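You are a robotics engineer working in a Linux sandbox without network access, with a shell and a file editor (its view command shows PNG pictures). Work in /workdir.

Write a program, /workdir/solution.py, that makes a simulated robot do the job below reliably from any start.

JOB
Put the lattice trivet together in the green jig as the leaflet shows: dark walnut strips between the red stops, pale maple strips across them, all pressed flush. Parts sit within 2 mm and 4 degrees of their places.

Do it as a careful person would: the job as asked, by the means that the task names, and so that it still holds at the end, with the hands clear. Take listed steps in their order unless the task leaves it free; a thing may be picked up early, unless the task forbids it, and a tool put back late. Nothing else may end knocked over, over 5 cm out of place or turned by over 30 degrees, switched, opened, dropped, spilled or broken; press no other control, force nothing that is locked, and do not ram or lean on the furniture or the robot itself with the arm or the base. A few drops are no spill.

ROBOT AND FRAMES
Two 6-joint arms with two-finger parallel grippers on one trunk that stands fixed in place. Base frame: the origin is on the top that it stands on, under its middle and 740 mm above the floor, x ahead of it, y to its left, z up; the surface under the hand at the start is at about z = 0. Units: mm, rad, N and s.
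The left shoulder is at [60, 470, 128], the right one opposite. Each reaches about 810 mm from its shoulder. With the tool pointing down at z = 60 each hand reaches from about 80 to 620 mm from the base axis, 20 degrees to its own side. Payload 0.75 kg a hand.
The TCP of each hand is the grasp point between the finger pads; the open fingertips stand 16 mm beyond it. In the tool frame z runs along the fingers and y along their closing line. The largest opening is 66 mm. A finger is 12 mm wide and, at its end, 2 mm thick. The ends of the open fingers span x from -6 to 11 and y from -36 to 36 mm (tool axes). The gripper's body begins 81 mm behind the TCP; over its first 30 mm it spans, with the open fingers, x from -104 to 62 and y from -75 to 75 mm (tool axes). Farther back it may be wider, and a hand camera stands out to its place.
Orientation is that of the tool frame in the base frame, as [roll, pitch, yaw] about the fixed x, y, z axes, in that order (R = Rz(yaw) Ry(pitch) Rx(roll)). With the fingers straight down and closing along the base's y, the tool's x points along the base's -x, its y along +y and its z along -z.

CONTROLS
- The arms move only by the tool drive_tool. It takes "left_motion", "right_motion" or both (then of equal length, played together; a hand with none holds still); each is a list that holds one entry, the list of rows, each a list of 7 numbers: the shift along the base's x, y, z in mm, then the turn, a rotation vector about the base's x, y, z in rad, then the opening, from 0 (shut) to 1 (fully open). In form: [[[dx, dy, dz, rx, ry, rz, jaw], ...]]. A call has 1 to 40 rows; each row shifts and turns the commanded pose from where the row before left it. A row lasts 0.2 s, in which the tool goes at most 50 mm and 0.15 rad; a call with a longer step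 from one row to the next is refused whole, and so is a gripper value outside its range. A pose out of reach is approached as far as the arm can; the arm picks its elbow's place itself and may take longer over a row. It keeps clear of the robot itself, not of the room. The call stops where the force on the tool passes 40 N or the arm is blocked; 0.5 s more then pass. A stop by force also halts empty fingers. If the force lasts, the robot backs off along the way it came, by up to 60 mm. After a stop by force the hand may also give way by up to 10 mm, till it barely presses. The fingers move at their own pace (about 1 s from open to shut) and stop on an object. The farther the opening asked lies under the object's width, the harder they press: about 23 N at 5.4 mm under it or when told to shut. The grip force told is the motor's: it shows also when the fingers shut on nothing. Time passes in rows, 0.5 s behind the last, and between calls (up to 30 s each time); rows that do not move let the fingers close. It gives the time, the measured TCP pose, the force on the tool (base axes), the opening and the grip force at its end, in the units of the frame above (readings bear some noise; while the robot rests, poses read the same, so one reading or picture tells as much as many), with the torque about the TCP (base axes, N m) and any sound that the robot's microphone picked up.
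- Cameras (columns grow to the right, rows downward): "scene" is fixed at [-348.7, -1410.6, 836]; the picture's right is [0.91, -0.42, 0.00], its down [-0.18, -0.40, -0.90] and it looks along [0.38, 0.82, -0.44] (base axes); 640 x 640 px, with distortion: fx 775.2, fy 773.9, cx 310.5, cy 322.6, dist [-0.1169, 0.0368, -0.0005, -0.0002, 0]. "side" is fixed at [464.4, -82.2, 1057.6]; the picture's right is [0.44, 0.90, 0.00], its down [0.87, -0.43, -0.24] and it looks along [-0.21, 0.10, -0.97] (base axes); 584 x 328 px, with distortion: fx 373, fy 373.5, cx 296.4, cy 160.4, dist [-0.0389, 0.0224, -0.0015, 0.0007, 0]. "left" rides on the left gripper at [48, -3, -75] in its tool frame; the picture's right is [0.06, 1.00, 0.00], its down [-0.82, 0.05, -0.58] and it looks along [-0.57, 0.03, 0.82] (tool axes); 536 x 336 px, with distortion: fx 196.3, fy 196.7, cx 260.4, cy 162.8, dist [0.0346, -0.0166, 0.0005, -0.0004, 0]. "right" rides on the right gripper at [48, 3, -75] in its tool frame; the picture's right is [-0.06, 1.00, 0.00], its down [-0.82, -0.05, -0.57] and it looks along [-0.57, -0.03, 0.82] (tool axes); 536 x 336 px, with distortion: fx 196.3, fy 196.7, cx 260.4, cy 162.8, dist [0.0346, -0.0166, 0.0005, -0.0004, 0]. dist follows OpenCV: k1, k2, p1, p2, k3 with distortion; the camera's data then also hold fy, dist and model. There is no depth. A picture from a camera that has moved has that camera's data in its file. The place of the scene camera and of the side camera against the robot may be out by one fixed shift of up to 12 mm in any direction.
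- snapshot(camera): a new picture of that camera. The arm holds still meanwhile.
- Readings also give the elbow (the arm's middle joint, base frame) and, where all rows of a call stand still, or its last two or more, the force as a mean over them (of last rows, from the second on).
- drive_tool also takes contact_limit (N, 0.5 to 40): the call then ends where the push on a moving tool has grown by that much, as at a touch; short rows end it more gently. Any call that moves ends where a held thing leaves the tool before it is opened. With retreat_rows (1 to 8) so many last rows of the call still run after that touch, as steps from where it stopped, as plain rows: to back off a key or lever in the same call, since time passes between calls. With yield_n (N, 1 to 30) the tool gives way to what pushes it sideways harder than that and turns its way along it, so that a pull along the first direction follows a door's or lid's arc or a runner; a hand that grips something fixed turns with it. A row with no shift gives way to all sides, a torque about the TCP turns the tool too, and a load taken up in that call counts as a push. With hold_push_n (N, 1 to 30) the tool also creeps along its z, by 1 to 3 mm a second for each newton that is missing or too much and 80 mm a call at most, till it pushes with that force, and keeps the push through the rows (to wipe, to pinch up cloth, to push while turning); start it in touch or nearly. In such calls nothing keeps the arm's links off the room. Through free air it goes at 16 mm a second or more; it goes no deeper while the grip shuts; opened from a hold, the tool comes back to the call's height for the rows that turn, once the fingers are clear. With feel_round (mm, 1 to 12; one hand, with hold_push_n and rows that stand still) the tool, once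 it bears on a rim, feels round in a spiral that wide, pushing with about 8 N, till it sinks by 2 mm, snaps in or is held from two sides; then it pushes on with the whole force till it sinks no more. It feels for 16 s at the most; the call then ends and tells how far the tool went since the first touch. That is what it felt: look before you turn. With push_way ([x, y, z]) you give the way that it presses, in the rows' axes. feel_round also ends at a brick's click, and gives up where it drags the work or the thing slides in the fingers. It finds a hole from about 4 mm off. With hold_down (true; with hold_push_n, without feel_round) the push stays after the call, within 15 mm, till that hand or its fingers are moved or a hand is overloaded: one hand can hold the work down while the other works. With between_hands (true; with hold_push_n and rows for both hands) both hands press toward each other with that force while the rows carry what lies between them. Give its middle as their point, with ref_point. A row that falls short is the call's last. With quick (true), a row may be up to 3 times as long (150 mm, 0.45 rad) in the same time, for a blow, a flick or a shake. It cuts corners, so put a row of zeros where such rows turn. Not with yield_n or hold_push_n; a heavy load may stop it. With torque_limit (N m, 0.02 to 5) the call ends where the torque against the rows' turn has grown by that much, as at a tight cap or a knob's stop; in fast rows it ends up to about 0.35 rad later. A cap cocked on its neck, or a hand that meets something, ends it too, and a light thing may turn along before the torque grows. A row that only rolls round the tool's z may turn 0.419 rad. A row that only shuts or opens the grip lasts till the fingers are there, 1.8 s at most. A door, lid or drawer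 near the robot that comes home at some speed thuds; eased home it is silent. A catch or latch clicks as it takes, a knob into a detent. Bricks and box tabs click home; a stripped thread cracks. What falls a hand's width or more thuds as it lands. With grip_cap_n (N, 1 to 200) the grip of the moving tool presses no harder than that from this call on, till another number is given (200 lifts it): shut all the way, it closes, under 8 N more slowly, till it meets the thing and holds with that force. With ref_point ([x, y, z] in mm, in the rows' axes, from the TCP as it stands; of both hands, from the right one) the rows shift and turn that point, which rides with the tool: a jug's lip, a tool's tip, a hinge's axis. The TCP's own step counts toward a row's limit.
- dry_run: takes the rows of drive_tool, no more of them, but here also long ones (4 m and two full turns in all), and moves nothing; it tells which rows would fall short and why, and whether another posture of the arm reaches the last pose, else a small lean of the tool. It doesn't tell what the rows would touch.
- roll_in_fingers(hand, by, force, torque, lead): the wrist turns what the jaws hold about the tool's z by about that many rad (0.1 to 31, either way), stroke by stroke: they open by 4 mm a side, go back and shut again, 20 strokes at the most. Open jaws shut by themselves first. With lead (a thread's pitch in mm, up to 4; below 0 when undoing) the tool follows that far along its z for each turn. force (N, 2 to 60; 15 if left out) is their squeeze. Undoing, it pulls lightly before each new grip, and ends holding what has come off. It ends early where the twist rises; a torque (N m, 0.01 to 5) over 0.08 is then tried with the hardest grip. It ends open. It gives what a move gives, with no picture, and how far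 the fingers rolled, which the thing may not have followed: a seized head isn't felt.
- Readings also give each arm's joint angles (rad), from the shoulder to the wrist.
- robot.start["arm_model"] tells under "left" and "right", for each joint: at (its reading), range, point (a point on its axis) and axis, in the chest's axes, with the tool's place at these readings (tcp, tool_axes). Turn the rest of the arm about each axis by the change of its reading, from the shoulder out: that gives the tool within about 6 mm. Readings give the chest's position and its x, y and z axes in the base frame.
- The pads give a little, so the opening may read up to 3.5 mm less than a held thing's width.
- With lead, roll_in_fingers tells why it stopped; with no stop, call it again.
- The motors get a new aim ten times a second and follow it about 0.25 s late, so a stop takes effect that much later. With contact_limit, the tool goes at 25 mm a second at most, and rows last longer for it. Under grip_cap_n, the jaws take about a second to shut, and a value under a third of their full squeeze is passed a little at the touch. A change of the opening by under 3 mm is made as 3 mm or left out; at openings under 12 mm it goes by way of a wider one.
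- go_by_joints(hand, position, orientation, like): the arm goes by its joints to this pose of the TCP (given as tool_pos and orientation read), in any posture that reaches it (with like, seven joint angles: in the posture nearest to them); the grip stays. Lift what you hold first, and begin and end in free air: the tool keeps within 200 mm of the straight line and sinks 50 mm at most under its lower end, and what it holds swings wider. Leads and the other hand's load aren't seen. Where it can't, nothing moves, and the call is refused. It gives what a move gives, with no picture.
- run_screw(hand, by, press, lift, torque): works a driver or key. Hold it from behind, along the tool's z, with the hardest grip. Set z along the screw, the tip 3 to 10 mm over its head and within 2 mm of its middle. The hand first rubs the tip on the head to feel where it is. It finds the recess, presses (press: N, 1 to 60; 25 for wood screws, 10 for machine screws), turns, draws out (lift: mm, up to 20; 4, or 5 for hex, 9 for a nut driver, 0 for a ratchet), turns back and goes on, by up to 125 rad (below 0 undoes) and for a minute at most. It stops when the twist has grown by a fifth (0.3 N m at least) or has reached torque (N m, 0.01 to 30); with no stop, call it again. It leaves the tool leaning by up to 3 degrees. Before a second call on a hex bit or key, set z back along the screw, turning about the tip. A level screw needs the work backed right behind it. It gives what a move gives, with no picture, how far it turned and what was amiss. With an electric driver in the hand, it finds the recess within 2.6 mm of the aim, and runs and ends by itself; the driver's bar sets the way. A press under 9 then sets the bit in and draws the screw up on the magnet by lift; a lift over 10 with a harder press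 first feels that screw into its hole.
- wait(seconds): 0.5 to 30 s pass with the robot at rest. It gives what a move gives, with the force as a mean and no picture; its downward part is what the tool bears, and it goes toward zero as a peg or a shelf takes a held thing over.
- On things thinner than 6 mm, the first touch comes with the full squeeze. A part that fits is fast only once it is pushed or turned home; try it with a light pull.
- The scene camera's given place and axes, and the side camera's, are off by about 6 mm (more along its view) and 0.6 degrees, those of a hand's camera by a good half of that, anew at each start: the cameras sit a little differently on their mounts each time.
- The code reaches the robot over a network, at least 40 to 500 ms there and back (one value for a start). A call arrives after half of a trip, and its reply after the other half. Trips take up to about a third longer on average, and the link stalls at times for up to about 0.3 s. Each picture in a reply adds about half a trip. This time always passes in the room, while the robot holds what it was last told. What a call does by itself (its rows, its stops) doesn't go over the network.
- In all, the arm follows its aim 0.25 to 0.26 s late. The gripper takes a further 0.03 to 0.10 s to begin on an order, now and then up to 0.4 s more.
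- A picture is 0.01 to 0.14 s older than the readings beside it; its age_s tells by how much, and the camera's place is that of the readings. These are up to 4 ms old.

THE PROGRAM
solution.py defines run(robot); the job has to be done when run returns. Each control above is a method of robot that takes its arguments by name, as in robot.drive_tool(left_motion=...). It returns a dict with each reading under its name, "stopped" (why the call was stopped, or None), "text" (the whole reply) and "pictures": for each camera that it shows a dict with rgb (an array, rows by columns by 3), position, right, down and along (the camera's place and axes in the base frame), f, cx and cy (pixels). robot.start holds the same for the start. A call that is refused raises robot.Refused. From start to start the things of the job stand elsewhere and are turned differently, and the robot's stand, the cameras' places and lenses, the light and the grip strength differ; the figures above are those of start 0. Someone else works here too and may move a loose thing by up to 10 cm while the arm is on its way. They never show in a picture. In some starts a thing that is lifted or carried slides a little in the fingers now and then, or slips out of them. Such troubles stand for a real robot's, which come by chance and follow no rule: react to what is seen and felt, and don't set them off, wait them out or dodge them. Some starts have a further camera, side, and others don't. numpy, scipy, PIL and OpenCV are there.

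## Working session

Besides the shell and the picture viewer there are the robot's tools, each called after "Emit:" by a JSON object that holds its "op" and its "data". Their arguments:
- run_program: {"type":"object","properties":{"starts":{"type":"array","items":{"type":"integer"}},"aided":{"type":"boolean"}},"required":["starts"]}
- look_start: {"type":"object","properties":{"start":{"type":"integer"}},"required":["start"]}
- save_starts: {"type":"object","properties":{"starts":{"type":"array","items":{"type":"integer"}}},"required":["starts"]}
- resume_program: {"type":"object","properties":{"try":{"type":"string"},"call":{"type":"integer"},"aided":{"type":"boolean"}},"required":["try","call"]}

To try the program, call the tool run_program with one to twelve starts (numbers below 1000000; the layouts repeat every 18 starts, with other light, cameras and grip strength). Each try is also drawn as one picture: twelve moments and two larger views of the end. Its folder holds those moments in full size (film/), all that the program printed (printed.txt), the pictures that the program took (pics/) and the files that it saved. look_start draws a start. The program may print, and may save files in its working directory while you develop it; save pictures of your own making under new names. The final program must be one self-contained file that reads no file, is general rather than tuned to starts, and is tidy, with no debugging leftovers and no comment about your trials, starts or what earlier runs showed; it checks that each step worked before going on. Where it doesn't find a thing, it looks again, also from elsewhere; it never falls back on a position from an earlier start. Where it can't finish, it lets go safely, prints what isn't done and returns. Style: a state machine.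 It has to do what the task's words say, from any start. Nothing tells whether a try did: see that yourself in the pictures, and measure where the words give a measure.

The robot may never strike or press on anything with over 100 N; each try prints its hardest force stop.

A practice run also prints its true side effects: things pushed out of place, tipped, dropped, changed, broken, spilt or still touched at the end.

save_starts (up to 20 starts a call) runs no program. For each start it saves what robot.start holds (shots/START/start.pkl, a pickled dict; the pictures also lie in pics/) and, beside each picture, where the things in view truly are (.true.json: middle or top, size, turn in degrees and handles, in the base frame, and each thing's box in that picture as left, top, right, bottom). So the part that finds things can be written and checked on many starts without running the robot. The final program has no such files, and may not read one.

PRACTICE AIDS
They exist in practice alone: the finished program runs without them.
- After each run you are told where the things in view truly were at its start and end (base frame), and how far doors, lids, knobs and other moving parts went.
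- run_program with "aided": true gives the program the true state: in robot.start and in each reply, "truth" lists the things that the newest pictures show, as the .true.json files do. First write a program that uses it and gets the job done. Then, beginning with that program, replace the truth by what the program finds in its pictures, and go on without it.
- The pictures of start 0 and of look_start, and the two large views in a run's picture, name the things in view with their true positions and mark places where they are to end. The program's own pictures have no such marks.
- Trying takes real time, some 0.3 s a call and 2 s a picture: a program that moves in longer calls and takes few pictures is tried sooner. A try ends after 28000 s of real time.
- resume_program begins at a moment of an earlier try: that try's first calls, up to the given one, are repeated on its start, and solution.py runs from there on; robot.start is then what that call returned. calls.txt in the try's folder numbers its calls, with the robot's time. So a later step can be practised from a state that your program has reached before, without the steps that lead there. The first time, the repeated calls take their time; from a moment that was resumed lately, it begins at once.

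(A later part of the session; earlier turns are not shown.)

```bash
cd /workdir/dev; ls; wc -l p*.py dbg.py; cat build.sh; cat p1.py
```

```text
an1.py
build.sh
cal0.py
cal1.py
cases.pkl
crop.py
dbg.py
ed.py
fallen_cases.pkl
fing.pkl
fing.py
jigobs.pkl
kin.py
lg.sh
old
old21
p1.py
p2.py
p3.py
p4.py
p5.py
probe1.py
probe2.py
probe3.py
sh.py
t1.py
t10.py
t11.py
t12.py
t13.py
t2.py
t20.py
t21.py
t22.py
t23.py
t24.py
t25.py
t26.py
t27.py
t28.py
t29.py
t3.py
t30.py
t31.py
t32.py
t33.py
t34.py
t4.py
t5.py
t6.py
t7.py
t8.py
t9.py
tips.sh
tr.py
util.py
zoom.py
   96 p1.py
  600 p2.py
  229 p3.py
  167 p4.py
  592 p5.py
   31 probe1.py
   25 probe2.py
   24 probe3.py
   85 dbg.py
 1849 total
#!/bin/bash
cd /workdir/dev
if [ "$1" = final ]; then cat p1.py p2.py p3.py p4.py p5.py | grep -v '#DBG' > ../solution.py
else cat p1.py p2.py p3.py p4.py p5.py dbg.py > ../solution.py; fi
python -m py_compile ../solution.py && wc -l ../solution.py
"""Assembles the lattice trivet in its jig.

The arms are soft and their readings are off, so every fine move is closed over
the hand cameras: edge models of the jig, the strips and the fingertips are
fitted to the pictures.  A state machine (class Job) takes each strip through
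finding, gripping, carrying, seating, pressing and checking.

Units are mm, rad and N.  Poses are 4 x 4 matrices; a small change of a pose is
a shift and a rotation vector about the pose's own origin, in world axes.
"""
import itertools
from contextlib import suppress
from dataclasses import dataclass, replace
from enum import Enum, auto

import cv2
import numpy as np
from scipy.spatial import ConvexHull
from scipy.spatial.transform import Rotation

DEG, QUARTER = np.pi / 180, np.pi / 2

# The kit.  A strip's frame lies in its middle: x along it, z up as it is built in.
PITCH = 42.0
LONG, SHORT = 208.0, 124.0
WIDTH, HEIGHT = 14.0, 18.0
NOTCH, CHAMFER = 14.4, 1.5
# The jig's frame lies in the middle of its plate's top, y along the walnut strips.
PLATE_HALF, PLATE_TOP = 124.0, 12.0
BLOCK_HALF, BLOCK_TOP = 13.7, 3.7

# The gripper: opening and the middle of the fingers' ends in the tool frame.
FULL_OPENING = 66.0
TIP = np.array([3.0, 0.0, 16.5])


# ---------------------------------------------------------------- poses

def rotation(vector):
    return cv2.Rodrigues(np.asarray(vector, float))[0]


def frame(position=(0, 0, 0), axes=np.eye(3)):
    pose = np.eye(4)
    pose[:3, :3], pose[:3, 3] = axes, position
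    return pose


def level(x, y, z, yaw):
    return frame((x, y, z), rotation((0, 0, yaw)))


def rolled(pose, angle):
    return pose @ frame(axes=rotation((angle, 0, 0)))


def raised(pose, height):
    return frame((0, 0, height)) @ pose


def inverse(pose):
    return frame(-pose[:3, :3].T @ pose[:3, 3], pose[:3, :3].T)


def moved(pose, change):
    return frame(pose[:3, 3] + change[:3], rotation(change[3:]) @ pose[:3, :3])


def gap(goal, pose):
    """The change that takes pose to goal."""
    turn = Rotation.from_matrix(goal[:3, :3] @ pose[:3, :3].T).as_rotvec()
    return np.r_[goal[:3, 3] - pose[:3, 3], turn]


def apply(pose, points):
    return np.asarray(points, float) @ pose[:3, :3].T + pose[:3, 3]


def heading(pose):
    return np.arctan2(pose[1, 0], pose[0, 0])


def wrap(angle, period=2 * np.pi):
    return (angle + period / 2) % period - period / 2


def spread(pose, shift, turn, pivot=None):
    """Covariance of a pose from deviations in mm and degrees along its own axes."""
    axes = np.kron(np.eye(2), pose[:3, :3])
    if pivot is not None:
        axes[:3, 3:] = np.cross(pose[:3, :3].T, pose[:3, 3] - pivot).T
    sigma = np.r_[np.broadcast_to(shift, 3), np.broadcast_to(turn, 3) * DEG]
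    return axes @ np.diag(sigma ** 2) @ axes.T


HALF_TURN = level(0, 0, 0, np.pi)
```

```bash
cd /workdir/dev; cat p2.py
```

```text
# ---------------------------------------------------------------- edge models

BLOCK, STOP, PLATE, WALNUT, MAPLE, FINGER, TOOTH, ANY = range(8)
# For each kind of edge: the mix of red, green and blue that is larger inside than
# outside, and the least step that counts, as a share of the brightness there.
# A TOOTH of a walnut strip stands out from the notch behind it; ANY is any change of colour.
EDGE_MIX = np.array([[1, -1, 0], [1, -1, 0], [-1, 1, 0], [.6, -1.5, .4], [0, 0, 1],
                     [-.33, -.33, -.33], [.33, .33, .33], [0, 0, 0]], np.float32)
EDGE_STEP = np.array([0.05, 0.15, 0.05, 0.045, 0.025, 0.2, 0.06, 0.07])
SPACING = 2.5


@dataclass
class Shape:
    """Points on the edges of a rigid thing, and the boxes that it fills."""
    point: np.ndarray
    tangent: np.ndarray
    faces: np.ndarray
    kind: np.ndarray
    boxes: np.ndarray


def shape_of(parts):
    """Builds a Shape from convex parts, each a kind and its corners."""
    boxes = np.array([[np.min(c, axis=0), np.max(c, axis=0)] for _, c in parts], float)
    rows = []
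    for kind, corners in parts:
        hull = ConvexHull(corners)
        for i, simplex in enumerate(hull.simplices):
            for k, j in enumerate(hull.neighbors[i]):
                one, other = hull.equations[i, :3], hull.equations[j, :3]
                a, b = hull.points[np.delete(simplex, k)]
                length = np.linalg.norm(b - a)
                if j < i or one @ other > 0.999 or length < 6:
                    continue
                for s in np.linspace(2, length - 2, int(length / SPACING)):
                    rows.append(np.r_[a + (b - a) * s / length, (b - a) / length, one, other, kind])
    rows = np.array(rows)
    point, faces = rows[:, :3], rows[:, 6:12].reshape(-1, 2, 3)
    keep = np.ones(len(rows), bool)
    if len({kind for kind, _ in parts}) == 1:
        # Where two parts of one piece of wood meet, there is no edge.
        for k in (0, 1):
            probe = (point + 0.2 * faces[:, k] - 0.1 * faces[:, 1 - k])[:, None]
            square = abs(faces[:, k]).max(1) > 0.99
            keep &= ~(square & ((probe > boxes[:, 0]) & (probe < boxes[:, 1])).all(2).any(1))
    return Shape(point[keep], rows[keep, 3:6], faces[keep], rows[keep, 12].astype(int), boxes)


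def box_corners(xs, ys, zs):
    return list(itertools.product(xs, ys, zs))


def jig_shape():
    parts = [(PLATE, box_corners((-PLATE_HALF, PLATE_HALF), (-PLATE_HALF, PLATE_HALF), (-PLATE_TOP, 0)))]
    for x, y in itertools.product((np.arange(4) - 1.5) * PITCH, repeat=2):
        corners = []
        for half, zs in ((BLOCK_HALF, (0, BLOCK_TOP - CHAMFER)), (BLOCK_HALF - CHAMFER, (BLOCK_TOP,))):
            corners += box_corners((x - half, x + half), (y - half, y + half), zs)
        parts.append((BLOCK, corners))
    for row, side in itertools.product(range(-2, 3), (-1, 1)):
        y = (LONG if abs(row) < 2 else SHORT) / 2 + 0.4
        section = ((y, 0), (y, 3.2), (y + 1.4, 4.6), (y + 8.8, 4.6), (y + 8.8, 0))
        parts.append((STOP, [(row * PITCH + x, side * v, z) for x in (-6, 6) for v, z in section]))
    return shape_of(parts)


def notch_places(length):
    count = int(length / PITCH) + 1
    return (np.arange(count) - (count - 1) / 2) * PITCH


def strip_shape(wood, length):
    """Walnut strips have their notches up, maple strips down."""
    up = 1 if wood == WALNUT else -1
    sides, half = (-WIDTH / 2, WIDTH / 2), HEIGHT / 2
    parts = [(wood, box_corners((-length / 2, length / 2), sides, (-up * half, 0)))]
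    notches = notch_places(length)
    for a, b in zip(np.r_[-length / 2, notches + NOTCH / 2], np.r_[notches - NOTCH / 2, length / 2]):
        top = (a + CHAMFER * (a > -length / 2), b - CHAMFER * (b < length / 2))
        parts.append((wood, box_corners((a, b), sides, (0, up * (half - CHAMFER)))
                      + box_corners(top, sides, (up * half,))))
    return shape_of(parts)


JIG = jig_shape()
STOPS = slice(-10, None)
STRIPS = {(wood, length): strip_shape(wood, length)
          for wood in (WALNUT, MAPLE) for length in (LONG, SHORT)}

# One finger's outline as the hand camera sees it, y counted from its pad outward.
FINGER_FAR = np.array([[-1.9, 0.1, 16.6], [-16.4, 4.1, -23.4]])
FINGER_END = np.array([[-1.9, 0.1, 16.6], [7.5, 0.1, 16.6]])
FINGER_NEAR = np.array([[7.9, 2.0, 16.6], [14.2, 14.3, -13.4]])
FINGER_COVER = np.array([[-30.0, 7.0, -58.0], [-1.9, 0.1, 16.6], [7.9, 0.1, 16.6], [7.9, 2.0, 16.6],
                         [19.2, 23.5, -36.0], [20.0, 110.0, -36.0], [-30.0, 110.0, -58.0]])


@dataclass(eq=False)
class Body:
    """A shape at a pose.  With a covariance, a fit may move it.

    A tracked body is known closely enough for any edge of the picture to count as its own.
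    """
    shape: Shape
    pose: np.ndarray
    cov: np.ndarray = None
    tracked: bool = False
    shown: int = 0
    support: float = 0.0
    ends: tuple = (False, False)


class Strip(Body):
    """A strip of the kit at a pose."""

    def __init__(self, wood, length, pose, cov=None, tracked=False):
        super().__init__(STRIPS[wood, length], pose, cov, tracked)
        self.wood, self.length, self.likeness = wood, length, 0.0

    @property
    def kind(self):
        return self.wood, self.length

    @property
    def roll(self):
        """By how many quarter turns about its length it is from standing as it is built in."""
        return round(np.arctan2(self.pose[2, 1], self.pose[2, 2]) / QUARTER)

    def bed(self):
        """A frame in its middle with x along it and y level; a slight slope counts as none."""
        slope = np.arcsin(self.pose[2, 0])
        tilt = rotation((0, -slope * (abs(slope) > 2 * DEG), 0))
        return level(*self.pose[:3, 3], heading(self.pose)) @ frame(axes=tilt)

    def at(self, pose, cov=None, tracked=False):
        return Strip(self.wood, self.length, pose, cov, tracked)

    def facing(self, direction):
        """The strip's pose, turned end for end if its x points against a direction."""
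        return self.pose if self.pose[:3, 0] @ direction > 0 else self.pose @ HALF_TURN

    def line(self):
        return apply(self.pose, np.linspace((-self.length / 2, 0, 0), (self.length / 2, 0, 0), 15))

    def section(self):
        """Its width and height as it lies."""
        return (HEIGHT, WIDTH) if self.roll % 2 else (WIDTH, HEIGHT)

    def distance(self, points):
        """How far points lie from the strip's middle line, seen from above."""
        local = apply(inverse(level(*self.pose[:3, 3], heading(self.pose))), points)
        return np.hypot(np.maximum(abs(local[..., 0]) - self.length / 2, 0), local[..., 1])

    def miss(self, goal):
        """Where its two ends lie from those of a goal pose: along, across and up."""
        ends = np.array([[-self.length / 2, 0, 0], [self.length / 2, 0, 0]])
        return apply(inverse(goal) @ self.facing(goal[:3, 0]), ends) - ends

    def is_borne_out(self):
        """Whether the last fit found the strip's edges, colour and notches where they should be."""
        return self.support > 0.8 and self.shown > 40 and self.likeness > 0.5

    def is_clear(self):
        return self.is_borne_out() and all(self.ends)


# ---------------------------------------------------------------- pictures

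class Picture:
    """A hand camera's picture and its lens."""

    def __init__(self, data):
        self.rgb = cv2.GaussianBlur(data["rgb"].astype(np.float32), (0, 0), 0.6)
        self.focal = np.array([data["f"], data.get("fy", data["f"])])
        self.middle = np.array([data["cx"], data["cy"]])
        self.dist = np.array(data.get("dist", np.zeros(5)), float)
        axes = np.array([data["right"], data["down"], data["along"]]).T
        self.read_pose = frame(data["position"], Rotation.from_matrix(axes).as_matrix())
        self.free = np.ones(self.rgb.shape[:2], np.uint8)

    def project(self, camera, points):
        local = (points - camera[:3, 3]) @ camera[:3, :3]
        depth = np.maximum(local[..., 2], 0.3 * np.linalg.norm(local, axis=-1))
        x, y = local[..., 0] / depth, local[..., 1] / depth
        r = np.minimum(x * x + y * y, 3.0)
        k1, k2, p1, p2, k3 = self.dist
        scale = 1 + r * (k1 + r * (k2 + r * k3))
        return np.stack([x * scale + 2 * p1 * x * y + p2 * (r + 2 * x * x),
                         y * scale + 2 * p2 * x * y + p1 * (r + 2 * y * y)], -1) * self.focal + self.middle

    def colours(self, pixels):
        return cv2.remap(self.rgb, pixels.astype(np.float32), None, cv2.INTER_LINEAR,
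                         borderMode=cv2.BORDER_REPLICATE)

    def is_free(self, pixels):
        """Whether pixels lie in the picture and clear of the fingers."""
        x, y = np.moveaxis(np.rint(pixels).astype(int), -1, 0)
        rows, columns = self.free.shape
        inside = (x > 1) & (x < columns - 2) & (y > 1) & (y < rows - 2)
        return inside & (self.free[y * inside, x * inside] > 0)

    def hide_fingers(self, mount, opening):
        self.free[:] = 1
        for side in (-1, 1):
            corners = (FINGER_COVER + (0, opening / 2, 0)) * (1, side, 1)
            outline = np.concatenate([np.linspace(a, b, 12) for a, b in zip(corners, np.roll(corners, -1, 0))])
            cv2.fillPoly(self.free, [np.rint(self.project(mount, outline)).astype(np.int32)], 0)
        self.free = cv2.erode(self.free, np.ones((7, 7), np.uint8))

    def normals(self, camera, points, tangents, outward):
        """Pixels of edge points, the edges' outward normals there and pixels per mm along them."""
        pixels = self.project(camera, points)
        along = (self.project(camera, points + 0.1 * tangents) - pixels) / 0.1
        scale = np.linalg.norm(along, axis=1) + 1e-9
        normals = along[:, ::-1] * (-1, 1) / scale[:, None]
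        side = ((self.project(camera, points + 0.1 * outward) - pixels) * normals).sum(1)
        return pixels, normals * np.where(side < 0, -1, 1)[:, None], scale

    def steps(self, pixels, normals, kinds, reach):
        """Offsets along the normals, and each edge's step there in units of the least that counts."""
        offsets = np.arange(-reach - 1, reach + 1.01, 0.25)
        probes = pixels[:, None] + offsets[:, None] * normals[:, None]
        colours, free = self.colours(probes), self.is_free(probes)
        change, mean = colours[:, :-8] - colours[:, 8:], (colours[:, :-8] + colours[:, 8:]) / 2 + 1
        steps = (change * EDGE_MIX[kinds][:, None]).sum(2)
        # A change of hue weighs more than one of brightness, which a shadow makes too.
        hue = change - mean * (change.sum(2) / mean.sum(2))[..., None]
        steps = np.where((kinds == ANY)[:, None], np.hypot(change.mean(2), 2 * np.linalg.norm(hue, axis=2)), steps)
        least = EDGE_STEP[kinds] * colours.mean((1, 2)) + np.where(kinds == ANY, 4, 1)
        return offsets[4:-4], steps * free[:, :-8] * free[:, 8:] / least[:, None]

    def find_edges(self, pixels, normals, kinds, reach):
        """Searches along each normal; gives the edge's pixel and whether there is one."""
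        offsets, steps = self.steps(pixels, normals, kinds, reach)
        best = (steps * np.exp(-0.5 * (offsets / reach) ** 2)).argmax(1)
        peak = steps[np.arange(len(best)), best]
        share = np.maximum(steps - 0.6 * peak[:, None], 0) * (abs(offsets - offsets[best, None]) <= 2)
        shift = (share * offsets).sum(1) / (share.sum(1) + 1e-9)
        return pixels + shift[:, None] * normals, (peak > 1) & (abs(offsets[best]) < reach)

    def slopes(self, camera, points, normals):
        """How far a point's image moves along its normal for each mm that the point moves."""
        pixels = self.project(camera, points)
        return np.stack([((self.project(camera, points + 0.01 * axis) - pixels) * normals).sum(1) / 0.01
                         for axis in np.eye(3)], 1)

    def plan_view(self, camera, ground):
        """Colours at a grid of world points, and where the picture shows them well."""
        pixels = self.project(camera, ground)
        rays = ground - camera[:3, 3]
        rays /= np.linalg.norm(rays, axis=-1, keepdims=True)
        return self.colours(pixels) + 1, self.is_free(pixels) & (rays[..., 2] < -0.3) & (rays @ camera[:3, 2] > 0.5)


def crosses_boxes(eye, points, body, margin, beyond, parts=slice(None)):
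    """Whether the rays from the eye to the points (or on, beyond them) pass through parts of a body."""
    back = inverse(body.pose)
    start = apply(back, eye)
    rays = (apply(back, points) - start)[:, None] + 1e-9
    one = (body.shape.boxes[parts, 0] - margin - start) / rays
    other = (body.shape.boxes[parts, 1] + margin - start) / rays
    enter, leave = np.minimum(one, other).max(2), np.maximum(one, other).min(2)
    return ((enter < leave) & (leave > 0) & (beyond | (enter < 1))).any(1)


def visible_edges(picture, camera, body, others):
    """A body's edge points that the picture should show, with pixels, normals, kinds and weights."""
    shape, eye = body.shape, camera[:3, 3]
    facing = np.einsum("ij,ikj->ik", apply(inverse(body.pose), eye) - shape.point, shape.faces)
    use = facing[:, 0] * facing[:, 1] < 0
    outward = shape.faces.sum(1)
    if shape.kind[0] == MAPLE and not body.tracked:
        # Maple hardly stands out from the bench, but its lit top does from all around it.
        upward = shape.faces @ body.pose[2, :3] > 0.8
        use = (upward & (facing > 0)).any(1)
        outward = (shape.faces * ~upward[..., None]).sum(1)
    index = np.flatnonzero(use)
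    points = apply(body.pose, shape.point[index])
    rays = points - eye
    use = picture.is_free(picture.project(camera, points))
    use &= rays @ camera[:3, 2] > 0.5 * np.linalg.norm(rays, axis=1)
    index, points = index[use], points[use]
    use = ~crosses_boxes(eye, points, body, -0.8, False)
    kinds = np.where(body.tracked, ANY, shape.kind[index])
    if shape.kind[0] == WALNUT or body.tracked:
        # An edge with more of the same strip behind it shows only at the teeth of a walnut strip.
        backed, rays = crosses_boxes(eye, points, body, -0.8, True), points - eye
        kinds[backed & (np.hypot(*rays[:, :2].T) > -rays[:, 2])] = TOOTH
        use &= ~backed | (body.tracked and shape.kind[0] == WALNUT) & (abs(shape.tangent[index, 1]) > 0.9)
    for other in others:
        alike = shape.kind[0] == other.shape.kind[0] and (body.tracked or shape.kind[0] == WALNUT)
        if other is not body:
            use &= ~crosses_boxes(eye, points, other, 1.0, shape is JIG or alike)
        if body.tracked and other.shape is JIG:
            use &= ~crosses_boxes(eye, points, other, 2.5, True, STOPS)
    index, points = index[use], points[use]
    axes = body.pose[:3, :3].T
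    pixels, normals, scale = picture.normals(camera, points, shape.tangent[index] @ axes, outward[index] @ axes)
    return index, pixels, normals, kinds[use], np.minimum(1, scale * SPACING / 4)


def fit(picture, camera, camera_cov, bodies, reaches, blockers=()):
    """Moves the camera and the loose bodies till the bodies' edges lie on the picture's.
< truncated lines 307-333 >
...ip(expected, loose)] + [-swell])
            for body, index, target, normals, kinds, weight, found in edges:
                points = apply(body.pose, body.shape.point[index])
                miss = ((target - picture.project(eye.pose, points)) * normals).sum(1) - swell[kinds]
                slopes = picture.slopes(eye.pose, points, normals)
                rows = np.zeros((len(index), size))
                rows[np.arange(len(index)), 6 * len(loose) + kinds] = 1
                for sign, b in ((-1, eye), (1, body)):
                    if id(b) in column:
                        rows[:, column[id(b)]:column[id(b)] + 6] = sign * np.c_[
                            slopes, np.cross(points - b.pose[:3, 3], slopes)]
                noise = reach / 5
                trust = found * weight / (noise ** 2 + miss ** 2)
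                information += rows.T @ (rows * trust[:, None])
                pull += rows.T @ (trust * miss)
            change = np.linalg.solve(information, pull)
            for i, b in enumerate(loose):
                b.pose = moved(b.pose, change[6 * i:6 * i + 6])
            swell += change[6 * len(loose):]
    cov = np.linalg.inv(information)
    for i, b in enumerate(loose):
        b.cov = cov[6 * i:6 * i + 6, 6 * i:6 * i + 6]
    for body, index, target, normals, kinds, weight, found in edges:
        miss = ((target - picture.project(eye.pose, apply(body.pose, body.shape.point[index]))) * normals).sum(1)
        good = found & (abs(miss - swell[kinds]) < 1.3)
        body.support = float(weight @ good / weight.sum())
        if body.shape is not JIG and good.any():
            body.ends = ends_shown(picture, body, index[good], target[good], normals[good])
    return eye.pose, eye.cov


def ends_shown(picture, strip, index, pixels, normals):
    """For each end of a strip: whether its edge was found, with another colour beyond it."""
    shape, kind = strip.shape, strip.wood
    probes = pixels[:, None] + np.array([-2.0, 3.0, 6.0])[:, None] * normals[:, None]
    colours = picture.colours(probes)
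    tone = colours @ EDGE_MIX[kind]
    plain = np.median(tone[:, 0]) - tone[:, 1:].max(1) > EDGE_STEP[kind] * colours.mean()
    across = abs(shape.tangent[index, 1 + strip.roll % 2]) > 0.9
    plain = (plain | strip.tracked) & picture.is_free(probes[:, 1]) & across
    x = shape.point[index, 0] / shape.boxes[0, 1, 0]
    return tuple(bool((plain & (side * x > 0.999)).sum() >= 2) for side in (-1, 1))


# ---------------------------------------------------------------- finding things

def find_mount(picture, nominal, opening):
    """Where the camera truly sits on the tool, from the fingertips in its picture; or None."""
    points, tangents, outward = [], [], []
    for side in (-1, 1):
        for (a, b), count in ((FINGER_FAR, 14), (FINGER_END, 8), (FINGER_NEAR, 14)):
            for share in np.linspace(0.15, 0.85, count):
                point = a + (b - a) * share
                points.append((point + (0, opening / 2, 0)) * (1, side, 1))
                tangents.append((b - a) * (1, side, 1) / np.linalg.norm(b - a))
                outward.append((point - (3, 4, 4)) * (1, side, 1))
    points, tangents, outward = np.array(points), np.array(tangents), np.array(outward)
    kinds = np.full(len(points), FINGER)
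    _, normals, _ = picture.normals(nominal, points, tangents, outward)
    shifts = np.array(list(itertools.product(np.arange(-11, 11.1, 1.0), np.arange(-11, 11.1, 1.0),
                                             np.arange(-14, 14.1, 2.0))))
    pixels = picture.project(nominal, points - shifts[:, None])
    inner, outer = (picture.colours(pixels + s * normals).mean(2) + 5 for s in (-2.0, 2.0))
    mount = frame(nominal[:3, 3] + shifts[np.minimum(np.log(outer / inner), 0.7).sum(1).argmax()], nominal[:3, :3])
    prior = np.linalg.inv(spread(nominal, 5, 0.3))
    for reach in (4, 3, 2.5, 2.5):
        pixels, normals, _ = picture.normals(mount, points, tangents, outward)
        target, found = picture.find_edges(pixels, normals, kinds, reach)
        miss = ((target - pixels) * normals).sum(1)
        slopes = picture.slopes(mount, points, normals)
        rows = -np.c_[slopes, np.cross(points - mount[:3, 3], slopes)]
        trust = found / ((reach / 4) ** 2 + miss ** 2)
        mount = moved(mount, np.linalg.solve(prior + rows.T @ (rows * trust[:, None]),
                                             prior @ gap(nominal, mount) + rows.T @ (trust * miss)))
    return mount if np.mean(found & (abs(miss) < 0.8)) > 0.7 else None


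def ground_grid(middle, half, step, z):
    ticks = np.arange(-half, half + 0.1, step)
    x, y = np.meshgrid(middle[0] + ticks, middle[1] + ticks)
    return np.stack([x, y, np.full_like(x, z)], -1)


def greenness(colours):
    red, green, blue = np.moveaxis(colours, -1, 0)
    return ((2 * green - red - blue) > 0.055 * colours.sum(-1)) & (green > 0.97 * red)


def find_jig(picture, camera):
    """The jig's pose as seen from a roughly known camera pose, or None."""
    step = 3.0
    ground = ground_grid(camera[:2, 3] + 150 * camera[:2, 2], 600, step, PLATE_TOP)
    colours, valid = picture.plan_view(camera, ground)
    green = (np.where(greenness(colours), 1, -1) * valid).astype(np.float32)
    around = ground_grid((0, 0), 195, step, 0)
    guesses = []
    for yaw in np.arange(-45, 45, 3) * DEG:
        local = abs(apply(level(0, 0, 0, -yaw), around)[..., :2])
        block = (abs(local % PITCH - PITCH / 2) < BLOCK_HALF).all(-1) & (local < 2 * PITCH).all(-1)
        out = local.max(-1) - PLATE_HALF
        pattern = np.select([block, out < 0, out < 18], [-2, 1, -0.5]).astype(np.float32)
        score = cv2.filter2D(green, -1, pattern, borderType=cv2.BORDER_CONSTANT)
        guesses.append((score.max(), *ground.reshape(-1, 3)[score.argmax()], yaw))
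    _, x, y, z, yaw = max(guesses)
    best, most = None, 0
    for quarter, dx, dy in [(q, *d) for d in ((0, 0), (7, 0), (-7, 0), (0, 7), (0, -7)) for q in (0, 1)]:
        pose = level(x + dx, y + dy, z, yaw + quarter * np.pi / 2)
        jig = Body(JIG, pose, spread(pose, 12, 4))
        fit(picture, camera, None, [jig], (10, 8, 5, 3, 2.5))
        if jig.support > most and jig.shown > 250:
            best, most = jig, jig.support
        if quarter and most > 0.85:
            break
    return best.pose if most > 0.7 else None


def bar_guesses(picture, camera, wood, z, others):
    """Places where the plan view shows a further bar of this wood's colour: (score, strip)."""
    step, eye, middle = 2.0, camera[:3, 3], camera[:2, 3] + 200 * camera[:2, 2]
    ground = ground_grid(middle, 280, step, z + (HEIGHT / 2 if wood == MAPLE else 3))
    colours, valid = picture.plan_view(camera, ground)
    if wood == MAPLE:
        tone, flank, enough = np.log(colours[..., 2]), 6, 0.12
    else:
        dark = -np.log(colours[..., 1])
        tone, flank, enough = dark - 0.6 * (colours[..., 0] < 1.12 * colours[..., 1]), 8, 0.4
    # Where a known strip of that wood shows, there is neither a further bar nor anything to mar one's flank.
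    known = np.zeros(valid.shape, np.uint8)
    for other in others:
        if other.shape.kind[0] == wood:
            rays = apply(other.pose, box_corners(*np.outer((other.length + 2, WIDTH + 2, HEIGHT + 2), (-0.5, 0.5)))) - eye
            cells = (eye + rays * (ground[0, 0, 2] - eye[2]) / rays[:, 2:] - ground[0, 0])[:, :2] / step
            cv2.fillConvexPoly(known, cv2.convexHull(np.rint(cells).astype(np.int32)), 1)
    tone = np.where(valid, tone, np.nan)
    tone = np.dstack([np.where(known, np.nan, tone), np.where(known, -9, tone)]).astype(np.float32)
    size = tone.shape[0]
    centre = (size - 1) / 2
    guesses = []
    for yaw in np.arange(-90, 90, 3.0):
        core, sides = cv2.split(cv2.warpAffine(tone, cv2.getRotationMatrix2D((centre, centre), yaw, 1), (size, size),
                                               borderValue=(np.nan, np.nan)))
        ridge = (np.minimum(np.roll(core, 1, 0), np.roll(core, -1, 0))
                 - np.maximum(np.roll(sides, flank, 0), np.roll(sides, -flank, 0)))
        vote = np.nan_to_num(np.clip(ridge / enough, 0, 1) - 0.4).astype(np.float32)
        for length in (LONG, SHORT):
            inner, outer = (cv2.boxFilter(vote, -1, (int(n / step) | 1, 1), normalize=False,
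                                          borderType=cv2.BORDER_CONSTANT) for n in (length, length + 40))
            score = 2 * inner - outer
            peaks = (score == cv2.dilate(score, np.ones((9, 41), np.uint8))) & (inner > 12)
            for row, col in zip(*np.nonzero(peaks)):
                pose = level(*middle, z, yaw * DEG) @ frame(((col - centre) * step, (row - centre) * step, 0))
                guesses.append((score[row, col], Strip(wood, length, pose)))
    return guesses


def likeness(picture, camera, strip, others):
    """From 0 to 1: how well the two halves of a strip's upper face show its wood and its notches."""
    wide, high = strip.section()
    bed = rolled(strip.pose, -strip.roll * QUARTER)
    in_notch, beside = [-5, -2.5, 0, 2.5, 5], [-16, -13, -11, 11, 13, 16]
    notch, y, offset = np.meshgrid(notch_places(strip.length), (-0.27 * wide, 0.27 * wide), in_notch + beside,
                                   indexing="ij")
    points = apply(bed, np.c_[(notch + offset).ravel(), y.ravel(), np.full(y.size, high / 2)])
    pixels = picture.project(camera, points)
    seen = picture.is_free(pixels)
    for other in others:
        seen &= ~crosses_boxes(camera[:3, 3], points, other, 0, False)
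    colours = picture.colours(pixels[None]).reshape(*y.shape, 3)[seen.reshape(y.shape).all((1, 2))] + 1
    if not len(colours):
        return 0.0
    notches, wood = np.split(colours, [len(in_notch)], axis=2)
    red, green, _ = np.median(wood, axis=(0, 1, 2))
    pale = green > 0.85 * np.percentile(picture.rgb[picture.free > 0, 1], 80)
    if pale != (strip.wood == MAPLE) or (red > 1.14 * green if pale else red < 1.1 * green):
        return 0.0
    change = np.log(notches / np.median(wood, axis=2, keepdims=True))
    contrast = np.median(np.hypot(change.mean(3), 2 * change.std(3)).max(2), axis=0)
    _, across, up = (1 if strip.wood == WALNUT else -1) * strip.pose[:3, 2] @ bed[:3, :3]
    expected = up + across * np.array([-1, 1]) > 0.5
    return float(1 - abs(contrast / max(contrast.max(), 0.3) - expected).max())


def track(picture, camera, strip, others):
    """Fits a strip that may have shifted a little: tries many poses by its covariance, refines the best."""
    strip = strip.at(strip.pose, strip.cov, True)
    root, draws = np.linalg.cholesky(strip.cov), np.random.default_rng(0).standard_normal((12000, 6))
    expected = strip.pose
    for scale in (1.0, 0.3):
        index, pixels, normals, kinds, weight = visible_edges(picture, camera, strip, others)
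        if len(index) < 10:
            return strip
        offsets, steps = picture.steps(pixels, normals, kinds, 30)
        merit = cv2.GaussianBlur((steps / (2 + abs(steps))).astype(np.float32), (9, 1), 2)
        # The few edges that run across the strip are all that tell its place along it.
        weight = weight * np.where(abs(strip.shape.tangent[index, 1]) > 0.9, 4, 1)
        points = apply(strip.pose, strip.shape.point[index])
        slopes = picture.slopes(camera, points, normals)
        changes = scale * np.r_[draws, draws[:4000] / 4] @ root.T
        shifts = changes @ np.c_[slopes, np.cross(points - strip.pose[:3, 3], slopes)].T
        columns = np.clip(np.rint((shifts - offsets[0]) * 4), 0, len(offsets) - 1).astype(int)
        unlikely = np.linalg.norm(np.linalg.solve(root, (changes + gap(strip.pose, expected)).T), axis=0)
        score = merit[np.arange(len(index)), columns] @ weight - 1.5 * unlikely
        strip.pose = moved(strip.pose, changes[score.argmax()])
    fit(picture, camera, None, [strip], (2.5, 2.5, 2), others)
    return strip


def refit(picture, camera, strip, others):
    """Fits a loose strip to a picture: first by its outline, from a few starts along it, then by all its edges."""
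    ray = strip.pose[:3, 3] - camera[:3, 3]
    near = picture.focal[0] / np.linalg.norm(ray)
    doubt = np.sqrt(strip.pose[:3, 0] @ strip.cov[:3, :3] @ strip.pose[:3, 0])
    trials = []
    for shift in (0, -doubt, doubt, -2 * doubt, 2 * doubt):
        trial = strip.at(strip.pose @ frame((shift, 0, 0)), strip.cov)
        fit(picture, camera, None, [trial], (3 + 4 * near, 3 + 2 * near, 3, 2.5), others)
        trials.append(trial)
        if trial.support < 0.4 or all(trial.ends):
            break
    best = max(trials, key=lambda trial: trial.support + 0.2 * sum(trial.ends))
    if best.support < 0.45 or likeness(picture, camera, best, others) < 0.15:
        return best
    axes = np.kron(np.eye(2), best.pose[:3, :3])
    cov = strip.cov + axes @ np.diag([25.0, 0, 0, 0, 0, 0]) @ axes.T
    outline, best = best, track(picture, camera, best.at(best.pose, cov), others)
    best.likeness = likeness(picture, camera, best, others)
    best.outline = outline  #DBG
    return best


def examine(picture, camera, strip, others):
    """Fits a strip that may have fallen, on each of its four sides; gives the best fit."""
    trials = []
    for quarter in range(4):
        guess = strip.at(rolled(strip.pose, quarter * QUARTER), spread(strip.pose, (6, 5, 5), (4, 3, 3)))
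        trials.append(refit(picture, camera, guess, others))
        if trials[-1].support < 0.3:
            break
    return max(trials, key=lambda trial: trial.is_clear() + trial.support + trial.likeness / 2)


def coincides(camera, strip, others):
    """Whether a strip would show where a known strip of its wood does."""
    alike = [other for other in others if other.shape.kind[0] == strip.wood]
    return any(crosses_boxes(camera[:3, 3], strip.line(), other, 2, True).mean() > 0.5 for other in alike)


def find_strips(picture, camera, wood, others, fallen):
    """The further strips of one wood that a picture shows from end to end.

    They stand on the bench or, if they may have fallen, lie on any side and on other things.
    """
    levels = HEIGHT / 2 + np.array([0, 15, 30] if fallen else [0])
    guesses = [guess for z in levels for guess in bar_guesses(picture, camera, wood, z, others)]
    found, tried = [], []
    for _, guess in sorted(guesses, key=lambda guess: -guess[0]):
        known = [*others, *found]
        if any(other.kind == guess.kind and abs(other.miss(guess.pose)).max() < 14 for other in tried):
            continue
        if not coincides(camera, guess, known):
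            tried.append(guess)
            guess.cov = spread(guess.pose, (6, 5, 2.5), (0.5, 0.8, 3))
            strip = (examine if fallen else refit)(picture, camera, guess, known)
            if strip.is_clear():
                found.append(strip)
            elif len(tried) > len(found) + 6 + 3 * len(levels):
                break
    return found
```

```bash
cd /workdir/dev; sed -n 303,336p p2.py; cat p3.py
```

```text
def fit(picture, camera, camera_cov, bodies, reaches, blockers=()):
    """Moves the camera and the loose bodies till the bodies' edges lie on the picture's.

    The edges are searched within each of the reaches (pixels) in turn.  Each body gets its
    pose, covariance and the share of its edges that the picture bears out.  Returns the
    camera's pose and covariance.
    """
    eye = Body(None, camera, camera_cov)
    loose = [b for b in [eye, *bodies] if b.cov is not None]
    column = {id(b): 6 * i for i, b in enumerate(loose)}
    expected = [b.pose for b in loose]
    size = 6 * len(loose) + len(EDGE_STEP)
    prior = np.eye(size) / 0.3 ** 2
    for i, b in enumerate(loose):
        prior[6 * i:6 * i + 6, 6 * i:6 * i + 6] = np.linalg.inv(b.cov)
    # Blur and glare make each kind of thing look a little larger or smaller than it is.
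    swell = np.zeros(len(EDGE_STEP))
    information = prior
    for reach in reaches:
        edges = []
        for body in bodies:
            index, pixels, normals, kinds, weight = visible_edges(picture, eye.pose, body, [*bodies, *blockers])
            body.shown, body.support, body.ends = len(index), 0.0, (False, False)
            if len(index):
                target, found = picture.find_edges(pixels, normals, kinds, reach)
                edges.append((body, index, target, normals, kinds, weight, found))
        for _ in range(3):
            information = prior.copy()
            pull = prior @ np.concatenate([gap(e, b.pose) for e, b in zip(expected, loose)] + [-swell])
            for body, index, target, normals, kinds, weight, found in edges:
                points = apply(body.pose, body.shape.point[index])
                miss = ((target - picture.project(eye.pose, points)) * normals).sum(1) - swell[kinds]


# ---------------------------------------------------------------- arms

JOINTS = [0, 1, 3, 4, 5, 6]
STIFFNESS = np.array([60.0, 310.0, 300.0, 60.0, 60.0, 30.0]) * 1000
ROW_SHIFT, ROW_TURN = 48.0, 0.14
REACH = 585.0
# How much each joint's sag and dead band may change over a move of one radian,
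# and how far the tool strays from its aim in any one call.
LAG_DRIFT = np.array([1, 12, 12, 3, 4, 1, 4, 4, 3, 1.5, 1.5, 2]) * 1e-3
SCATTER = np.array([0.7, 0.7, 0.9, 2e-3, 2e-3, 2.5e-3])


class Stopped(Exception):
    """A move could not be made to its end."""


class Blocked(Stopped):
    """A move through what should be free air has ended on something."""


def fingers_at(pose, lean=0.0):
    """The tool with its fingertips at a pose: pointing down, looking along x, its wrist drawn back by lean."""
    return pose @ frame(axes=rotation((0, -lean, 0)) @ np.diag([-1.0, 1.0, -1.0])) @ frame(-TIP)


def drawn_back(tool, distance, sideways=0.0):
    """A pose of the tool, moved back along its fingers and toward its camera's side."""
    return tool @ frame((sideways, 0, -distance))


class Arm:
    """One arm: its kinematics, what its readings lack, and moves that allow for friction.

    A joint comes to rest short of its command by a sag and by a dead band against the
    way it went.  Both are learnt from each free move and added to the next.
    """

    def __init__(self, robot, hand):
        self.robot, self.hand = robot, hand
        model, chest = robot.start["arm_model"][hand], np.array(robot.start["chest position"])
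        self.points = np.array(model["point"])[JOINTS] + chest
        self.axes = np.array(model["axis"])[JOINTS]
        self.axes /= np.linalg.norm(self.axes, axis=1)[:, None]
        self.home = np.array(model["at"])[JOINTS]
        self.home_pose = frame(model["tcp"] + chest, Rotation.from_matrix(np.array(model["tool_axes"]).T).as_matrix())
        self.shoulder = self.points[1]
        self.side = np.sign(self.shoulder[1])
        self.offsets, self.error = np.zeros(6), np.zeros(6)
        self.sag, self.band = np.array([[0, -14, -10, 0, 0, 0], [5, 9, 6, 2, 2, 4]]) * 1e-3
        self.lag_cov = np.diag((LAG_DRIFT / 2) ** 2)
        self.take(robot.start)
        self.command, self.opening = self.angles, FULL_OPENING
        self.read_mount = inverse(self.read_pose) @ Picture(robot.start["pictures"][hand]).read_pose
        self.mount = None

    def take(self, reply):
        self.angles = np.array(reply[self.hand + "_joint angles"])[JOINTS]
        self.width = reply[self.hand + "_width"]
        self.force = np.array(reply[self.hand + "_ft_force"])
        self.refine(frame(reply[self.hand + "_tool_pos"],
                          Rotation.from_euler("xyz", reply[self.hand + "_orientation"]).as_matrix()))

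    def refine(self, read_pose):
        """Makes the joint angles agree with a reading of the tool's pose, which is finer than theirs."""
        self.read_pose = read_pose
        pose, slopes = self.forward(self.angles)
        self.angles = self.angles + np.linalg.solve(slopes, gap(read_pose, pose))

    def picture(self):
        """A new picture of the hand camera.  Its place tells how far the arm has crept."""
        picture = Picture(self.robot.snapshot(camera=self.hand)["pictures"][self.hand])
        self.refine(picture.read_pose @ inverse(self.read_mount))
        if self.mount is not None:
            picture.hide_fingers(self.mount, self.width)
        return picture

    def forward(self, angles):
        """The tool's pose at these joint angles, and how each joint changes it."""
        chain, points, axes = np.eye(4), [], []
        for point, axis, angle in zip(self.points, self.axes, angles - self.home):
            points.append(apply(chain, point))
            axes.append(chain[:3, :3] @ axis)
            turn = rotation(axis * angle)
            chain = chain @ frame(point - turn @ point, turn)
        pose = chain @ self.home_pose
        return pose, np.hstack([np.cross(axes, pose[:3, 3] - points), axes]).T

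    def solve(self, pose, angles):
        """The joint readings, near the given ones, at which the tool truly has this pose."""
        goal, angles = moved(pose, -self.error), angles + self.offsets
        for _ in range(40):
            there, slopes = self.forward(angles)
            step = np.linalg.solve(slopes, gap(goal, there))
            angles = angles + step / max(1, abs(step).max() / 0.3)
            if abs(step).max() < 1e-4:
                return angles - self.offsets
        raise Stopped("the pose is out of reach")

    @property
    def pose(self):
        return moved(self.forward(self.angles + self.offsets)[0], self.error)

    def wrist(self, pose):
        """Where the wrist lies from the shoulder at this pose of the tool."""
        return pose[:3, 3] - 200 * pose[:3, 2] - self.shoulder

    def stretch(self, pose):
        return np.linalg.norm(self.wrist(pose))

    def bearing(self, point):
        return np.arctan2(point[1] - self.shoulder[1], point[0] - self.shoulder[0])

    def twist(self, pose):
        """The camera's heading, counted from straight away from the shoulder."""
        return wrap(heading(pose @ HALF_TURN) - self.bearing(pose[:3, 3]))

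    def within_reach(self, pose):
        """The pose, shifted toward or away from the shoulder as far as need be."""
        wrist = self.wrist(pose)
        out = np.linalg.norm(wrist[:2])
        wanted = np.clip(out, 240, np.sqrt((REACH - 20) ** 2 - wrist[2] ** 2))
        return frame(np.r_[wrist[:2] * (wanted / out - 1), 0]) @ pose

    def line(self, start, goal, speed, about=np.eye(4)):
        """Poses from start to goal that ease in and out.  The frame about, on the tool, goes straight."""
        turn = self.twist(goal) + self.bearing(goal[:3, 3]) - self.twist(start) - self.bearing(start[:3, 3])
        turn = np.array([0, 0, 0, 0, 0, turn])
        rest = gap(moved(goal @ about, -turn), start @ about)
        count = int(max(np.linalg.norm(rest[:3]), 260 * np.linalg.norm((rest + turn)[3:])) * 1.5 / speed) + 2
        shares = (1 - np.cos(np.linspace(0, np.pi, count + 1)[1:])) / 2
        return [moved(moved(start @ about, rest * share), turn * share) @ inverse(about) for share in shares]

    def route(self, goals, speed=35.0, about=np.eye(4)):
        starts = [self.pose, *goals]
        return [pose for start, goal in zip(starts, goals) for pose in self.line(start, goal, speed, about)]

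    def rows(self, commands):
        poses = [self.forward(command)[0] for command in (self.command, *commands)]
        return [gap(pose, last) for last, pose in zip(poses, poses[1:])]

    def path(self, poses):
        """The joint angles at each of a row of poses."""
        return list(itertools.accumulate(poses, lambda last, pose: self.solve(pose, last), initial=self.angles))[1:]

    def can_follow(self, poses):
        """Asks the robot whether the tool can pass through these poses."""
        try:
            commands = self.path(poses)
        except Stopped:
            return False
        chosen = np.unique(np.linspace(0, len(poses) - 1, 36).round().astype(int))
        rows = [[*map(float, row), self.opening / FULL_OPENING] for row in self.rows([commands[i] for i in chosen])]
        text = self.robot.dry_run(**{self.hand + "_motion": [rows]})["text"]
        if "fall short" in text: print("   dry:", text[:200])  #DBG
        return "fall short" not in text

    def send(self, commands):
        """Plays joint commands as rows of the tool."""
        rows = []
        for step in self.rows(commands):
            parts = int(max(np.linalg.norm(step[:3]) / ROW_SHIFT, np.linalg.norm(step[3:]) / ROW_TURN)) + 1
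            rows += [[*map(float, step / parts), self.opening / FULL_OPENING]] * parts
        for first in range(0, len(rows), 40):
            reply = self.robot.drive_tool(**{self.hand + "_motion": [rows[first:first + 40]]})
            self.take(reply)
            if reply["stopped"]:
                self.command = self.angles
                raise Stopped(reply["stopped"])
        self.command = commands[-1]

    def follow(self, path, free=True):
        """Takes the joints along a path, one step a row; free tells that it should end without touching."""
        angles, way, commands = self.angles, np.zeros(6), []
        for goal in path:
            going = abs(goal - angles) > 1.2e-3
            way, angles = np.where(going, np.sign(goal - angles), way), np.where(going, goal, angles)
            commands.append(np.where(way, goal, angles) + self.sag + way * self.band)
        self.lag_cov += np.diag((LAG_DRIFT * (0.03 + np.linalg.norm(angles - self.angles))) ** 2)
        self.send(commands)
        miss = self.forward(self.angles)[0][:3, 3] - self.forward(path[-1])[0][:3, 3]
        if np.linalg.norm(miss) > 40:
            self.command = self.angles
            raise Stopped("the arm fell short of its aim")
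        if free and miss[2] > 4 and self.force[2] > 10:
            raise Blocked("something is in the way")
        if free and way.any():
            self.learn(way)

    def learn(self, way):
        """Updates sag and dead band from where the joints that moved have come to rest."""
        used = np.flatnonzero(way)
        rows = np.hstack([np.eye(6), np.diag(way)])[used]
        noise = (np.linalg.inv(self.forward(self.angles)[1]) * SCATTER)[used]
        gain = self.lag_cov @ rows.T @ np.linalg.inv(rows @ self.lag_cov @ rows.T + noise @ noise.T)
        change = gain @ (self.command - self.angles - self.sag - way * self.band)[used]
        self.sag, self.band = self.sag + change[:6], np.maximum(self.band + change[6:], 0)
        self.lag_cov -= gain @ rows @ self.lag_cov

    def go(self, *goals, speed=35.0, free=True, about=np.eye(4)):
        self.follow(self.path(self.route(goals, speed, about)), free)

    def approach(self, pose):
        """Comes down to a pose with a run-up of every joint, so that friction acts alike each time."""
        goal = self.solve(pose, self.angles)
        down = goal - self.solve(raised(pose, 8), goal)
        run_up = np.where(down < -5e-4, -1, 1) * np.maximum(abs(down), 8e-3)
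        self.follow([(self.angles + goal - run_up) / 2] + [goal - run_up * share for share in (1, 1, 0.7, 0.35, 0.1, 0)])

    def jump(self, pose):
        """Goes by the joints, which also makes the robot's commanded pose known."""
        command = self.solve(pose, self.angles) + self.sag
        goal = self.forward(command)[0]
        self.take(self.robot.go_by_joints(hand=self.hand, position=goal[:3, 3].tolist(),
                                          orientation=Rotation.from_matrix(goal[:3, :3]).as_euler("xyz").tolist(),
                                          like=np.insert(command, 2, 0).tolist()))
        self.command = command

    def set_opening(self, opening):
        if opening != self.opening:
            self.opening = opening
            self.send([self.command])

    def push(self, *forces):
        """Presses straight down from where the tool stands, with one force (N) a row."""
        yielding = -self.forward(self.angles)[1][2] / STIFFNESS
        friction = self.band * np.clip(yielding / 2e-4, -1, 1)
        self.send([self.angles + self.sag + force * yielding + (force > 0) * friction for force in forces])
```

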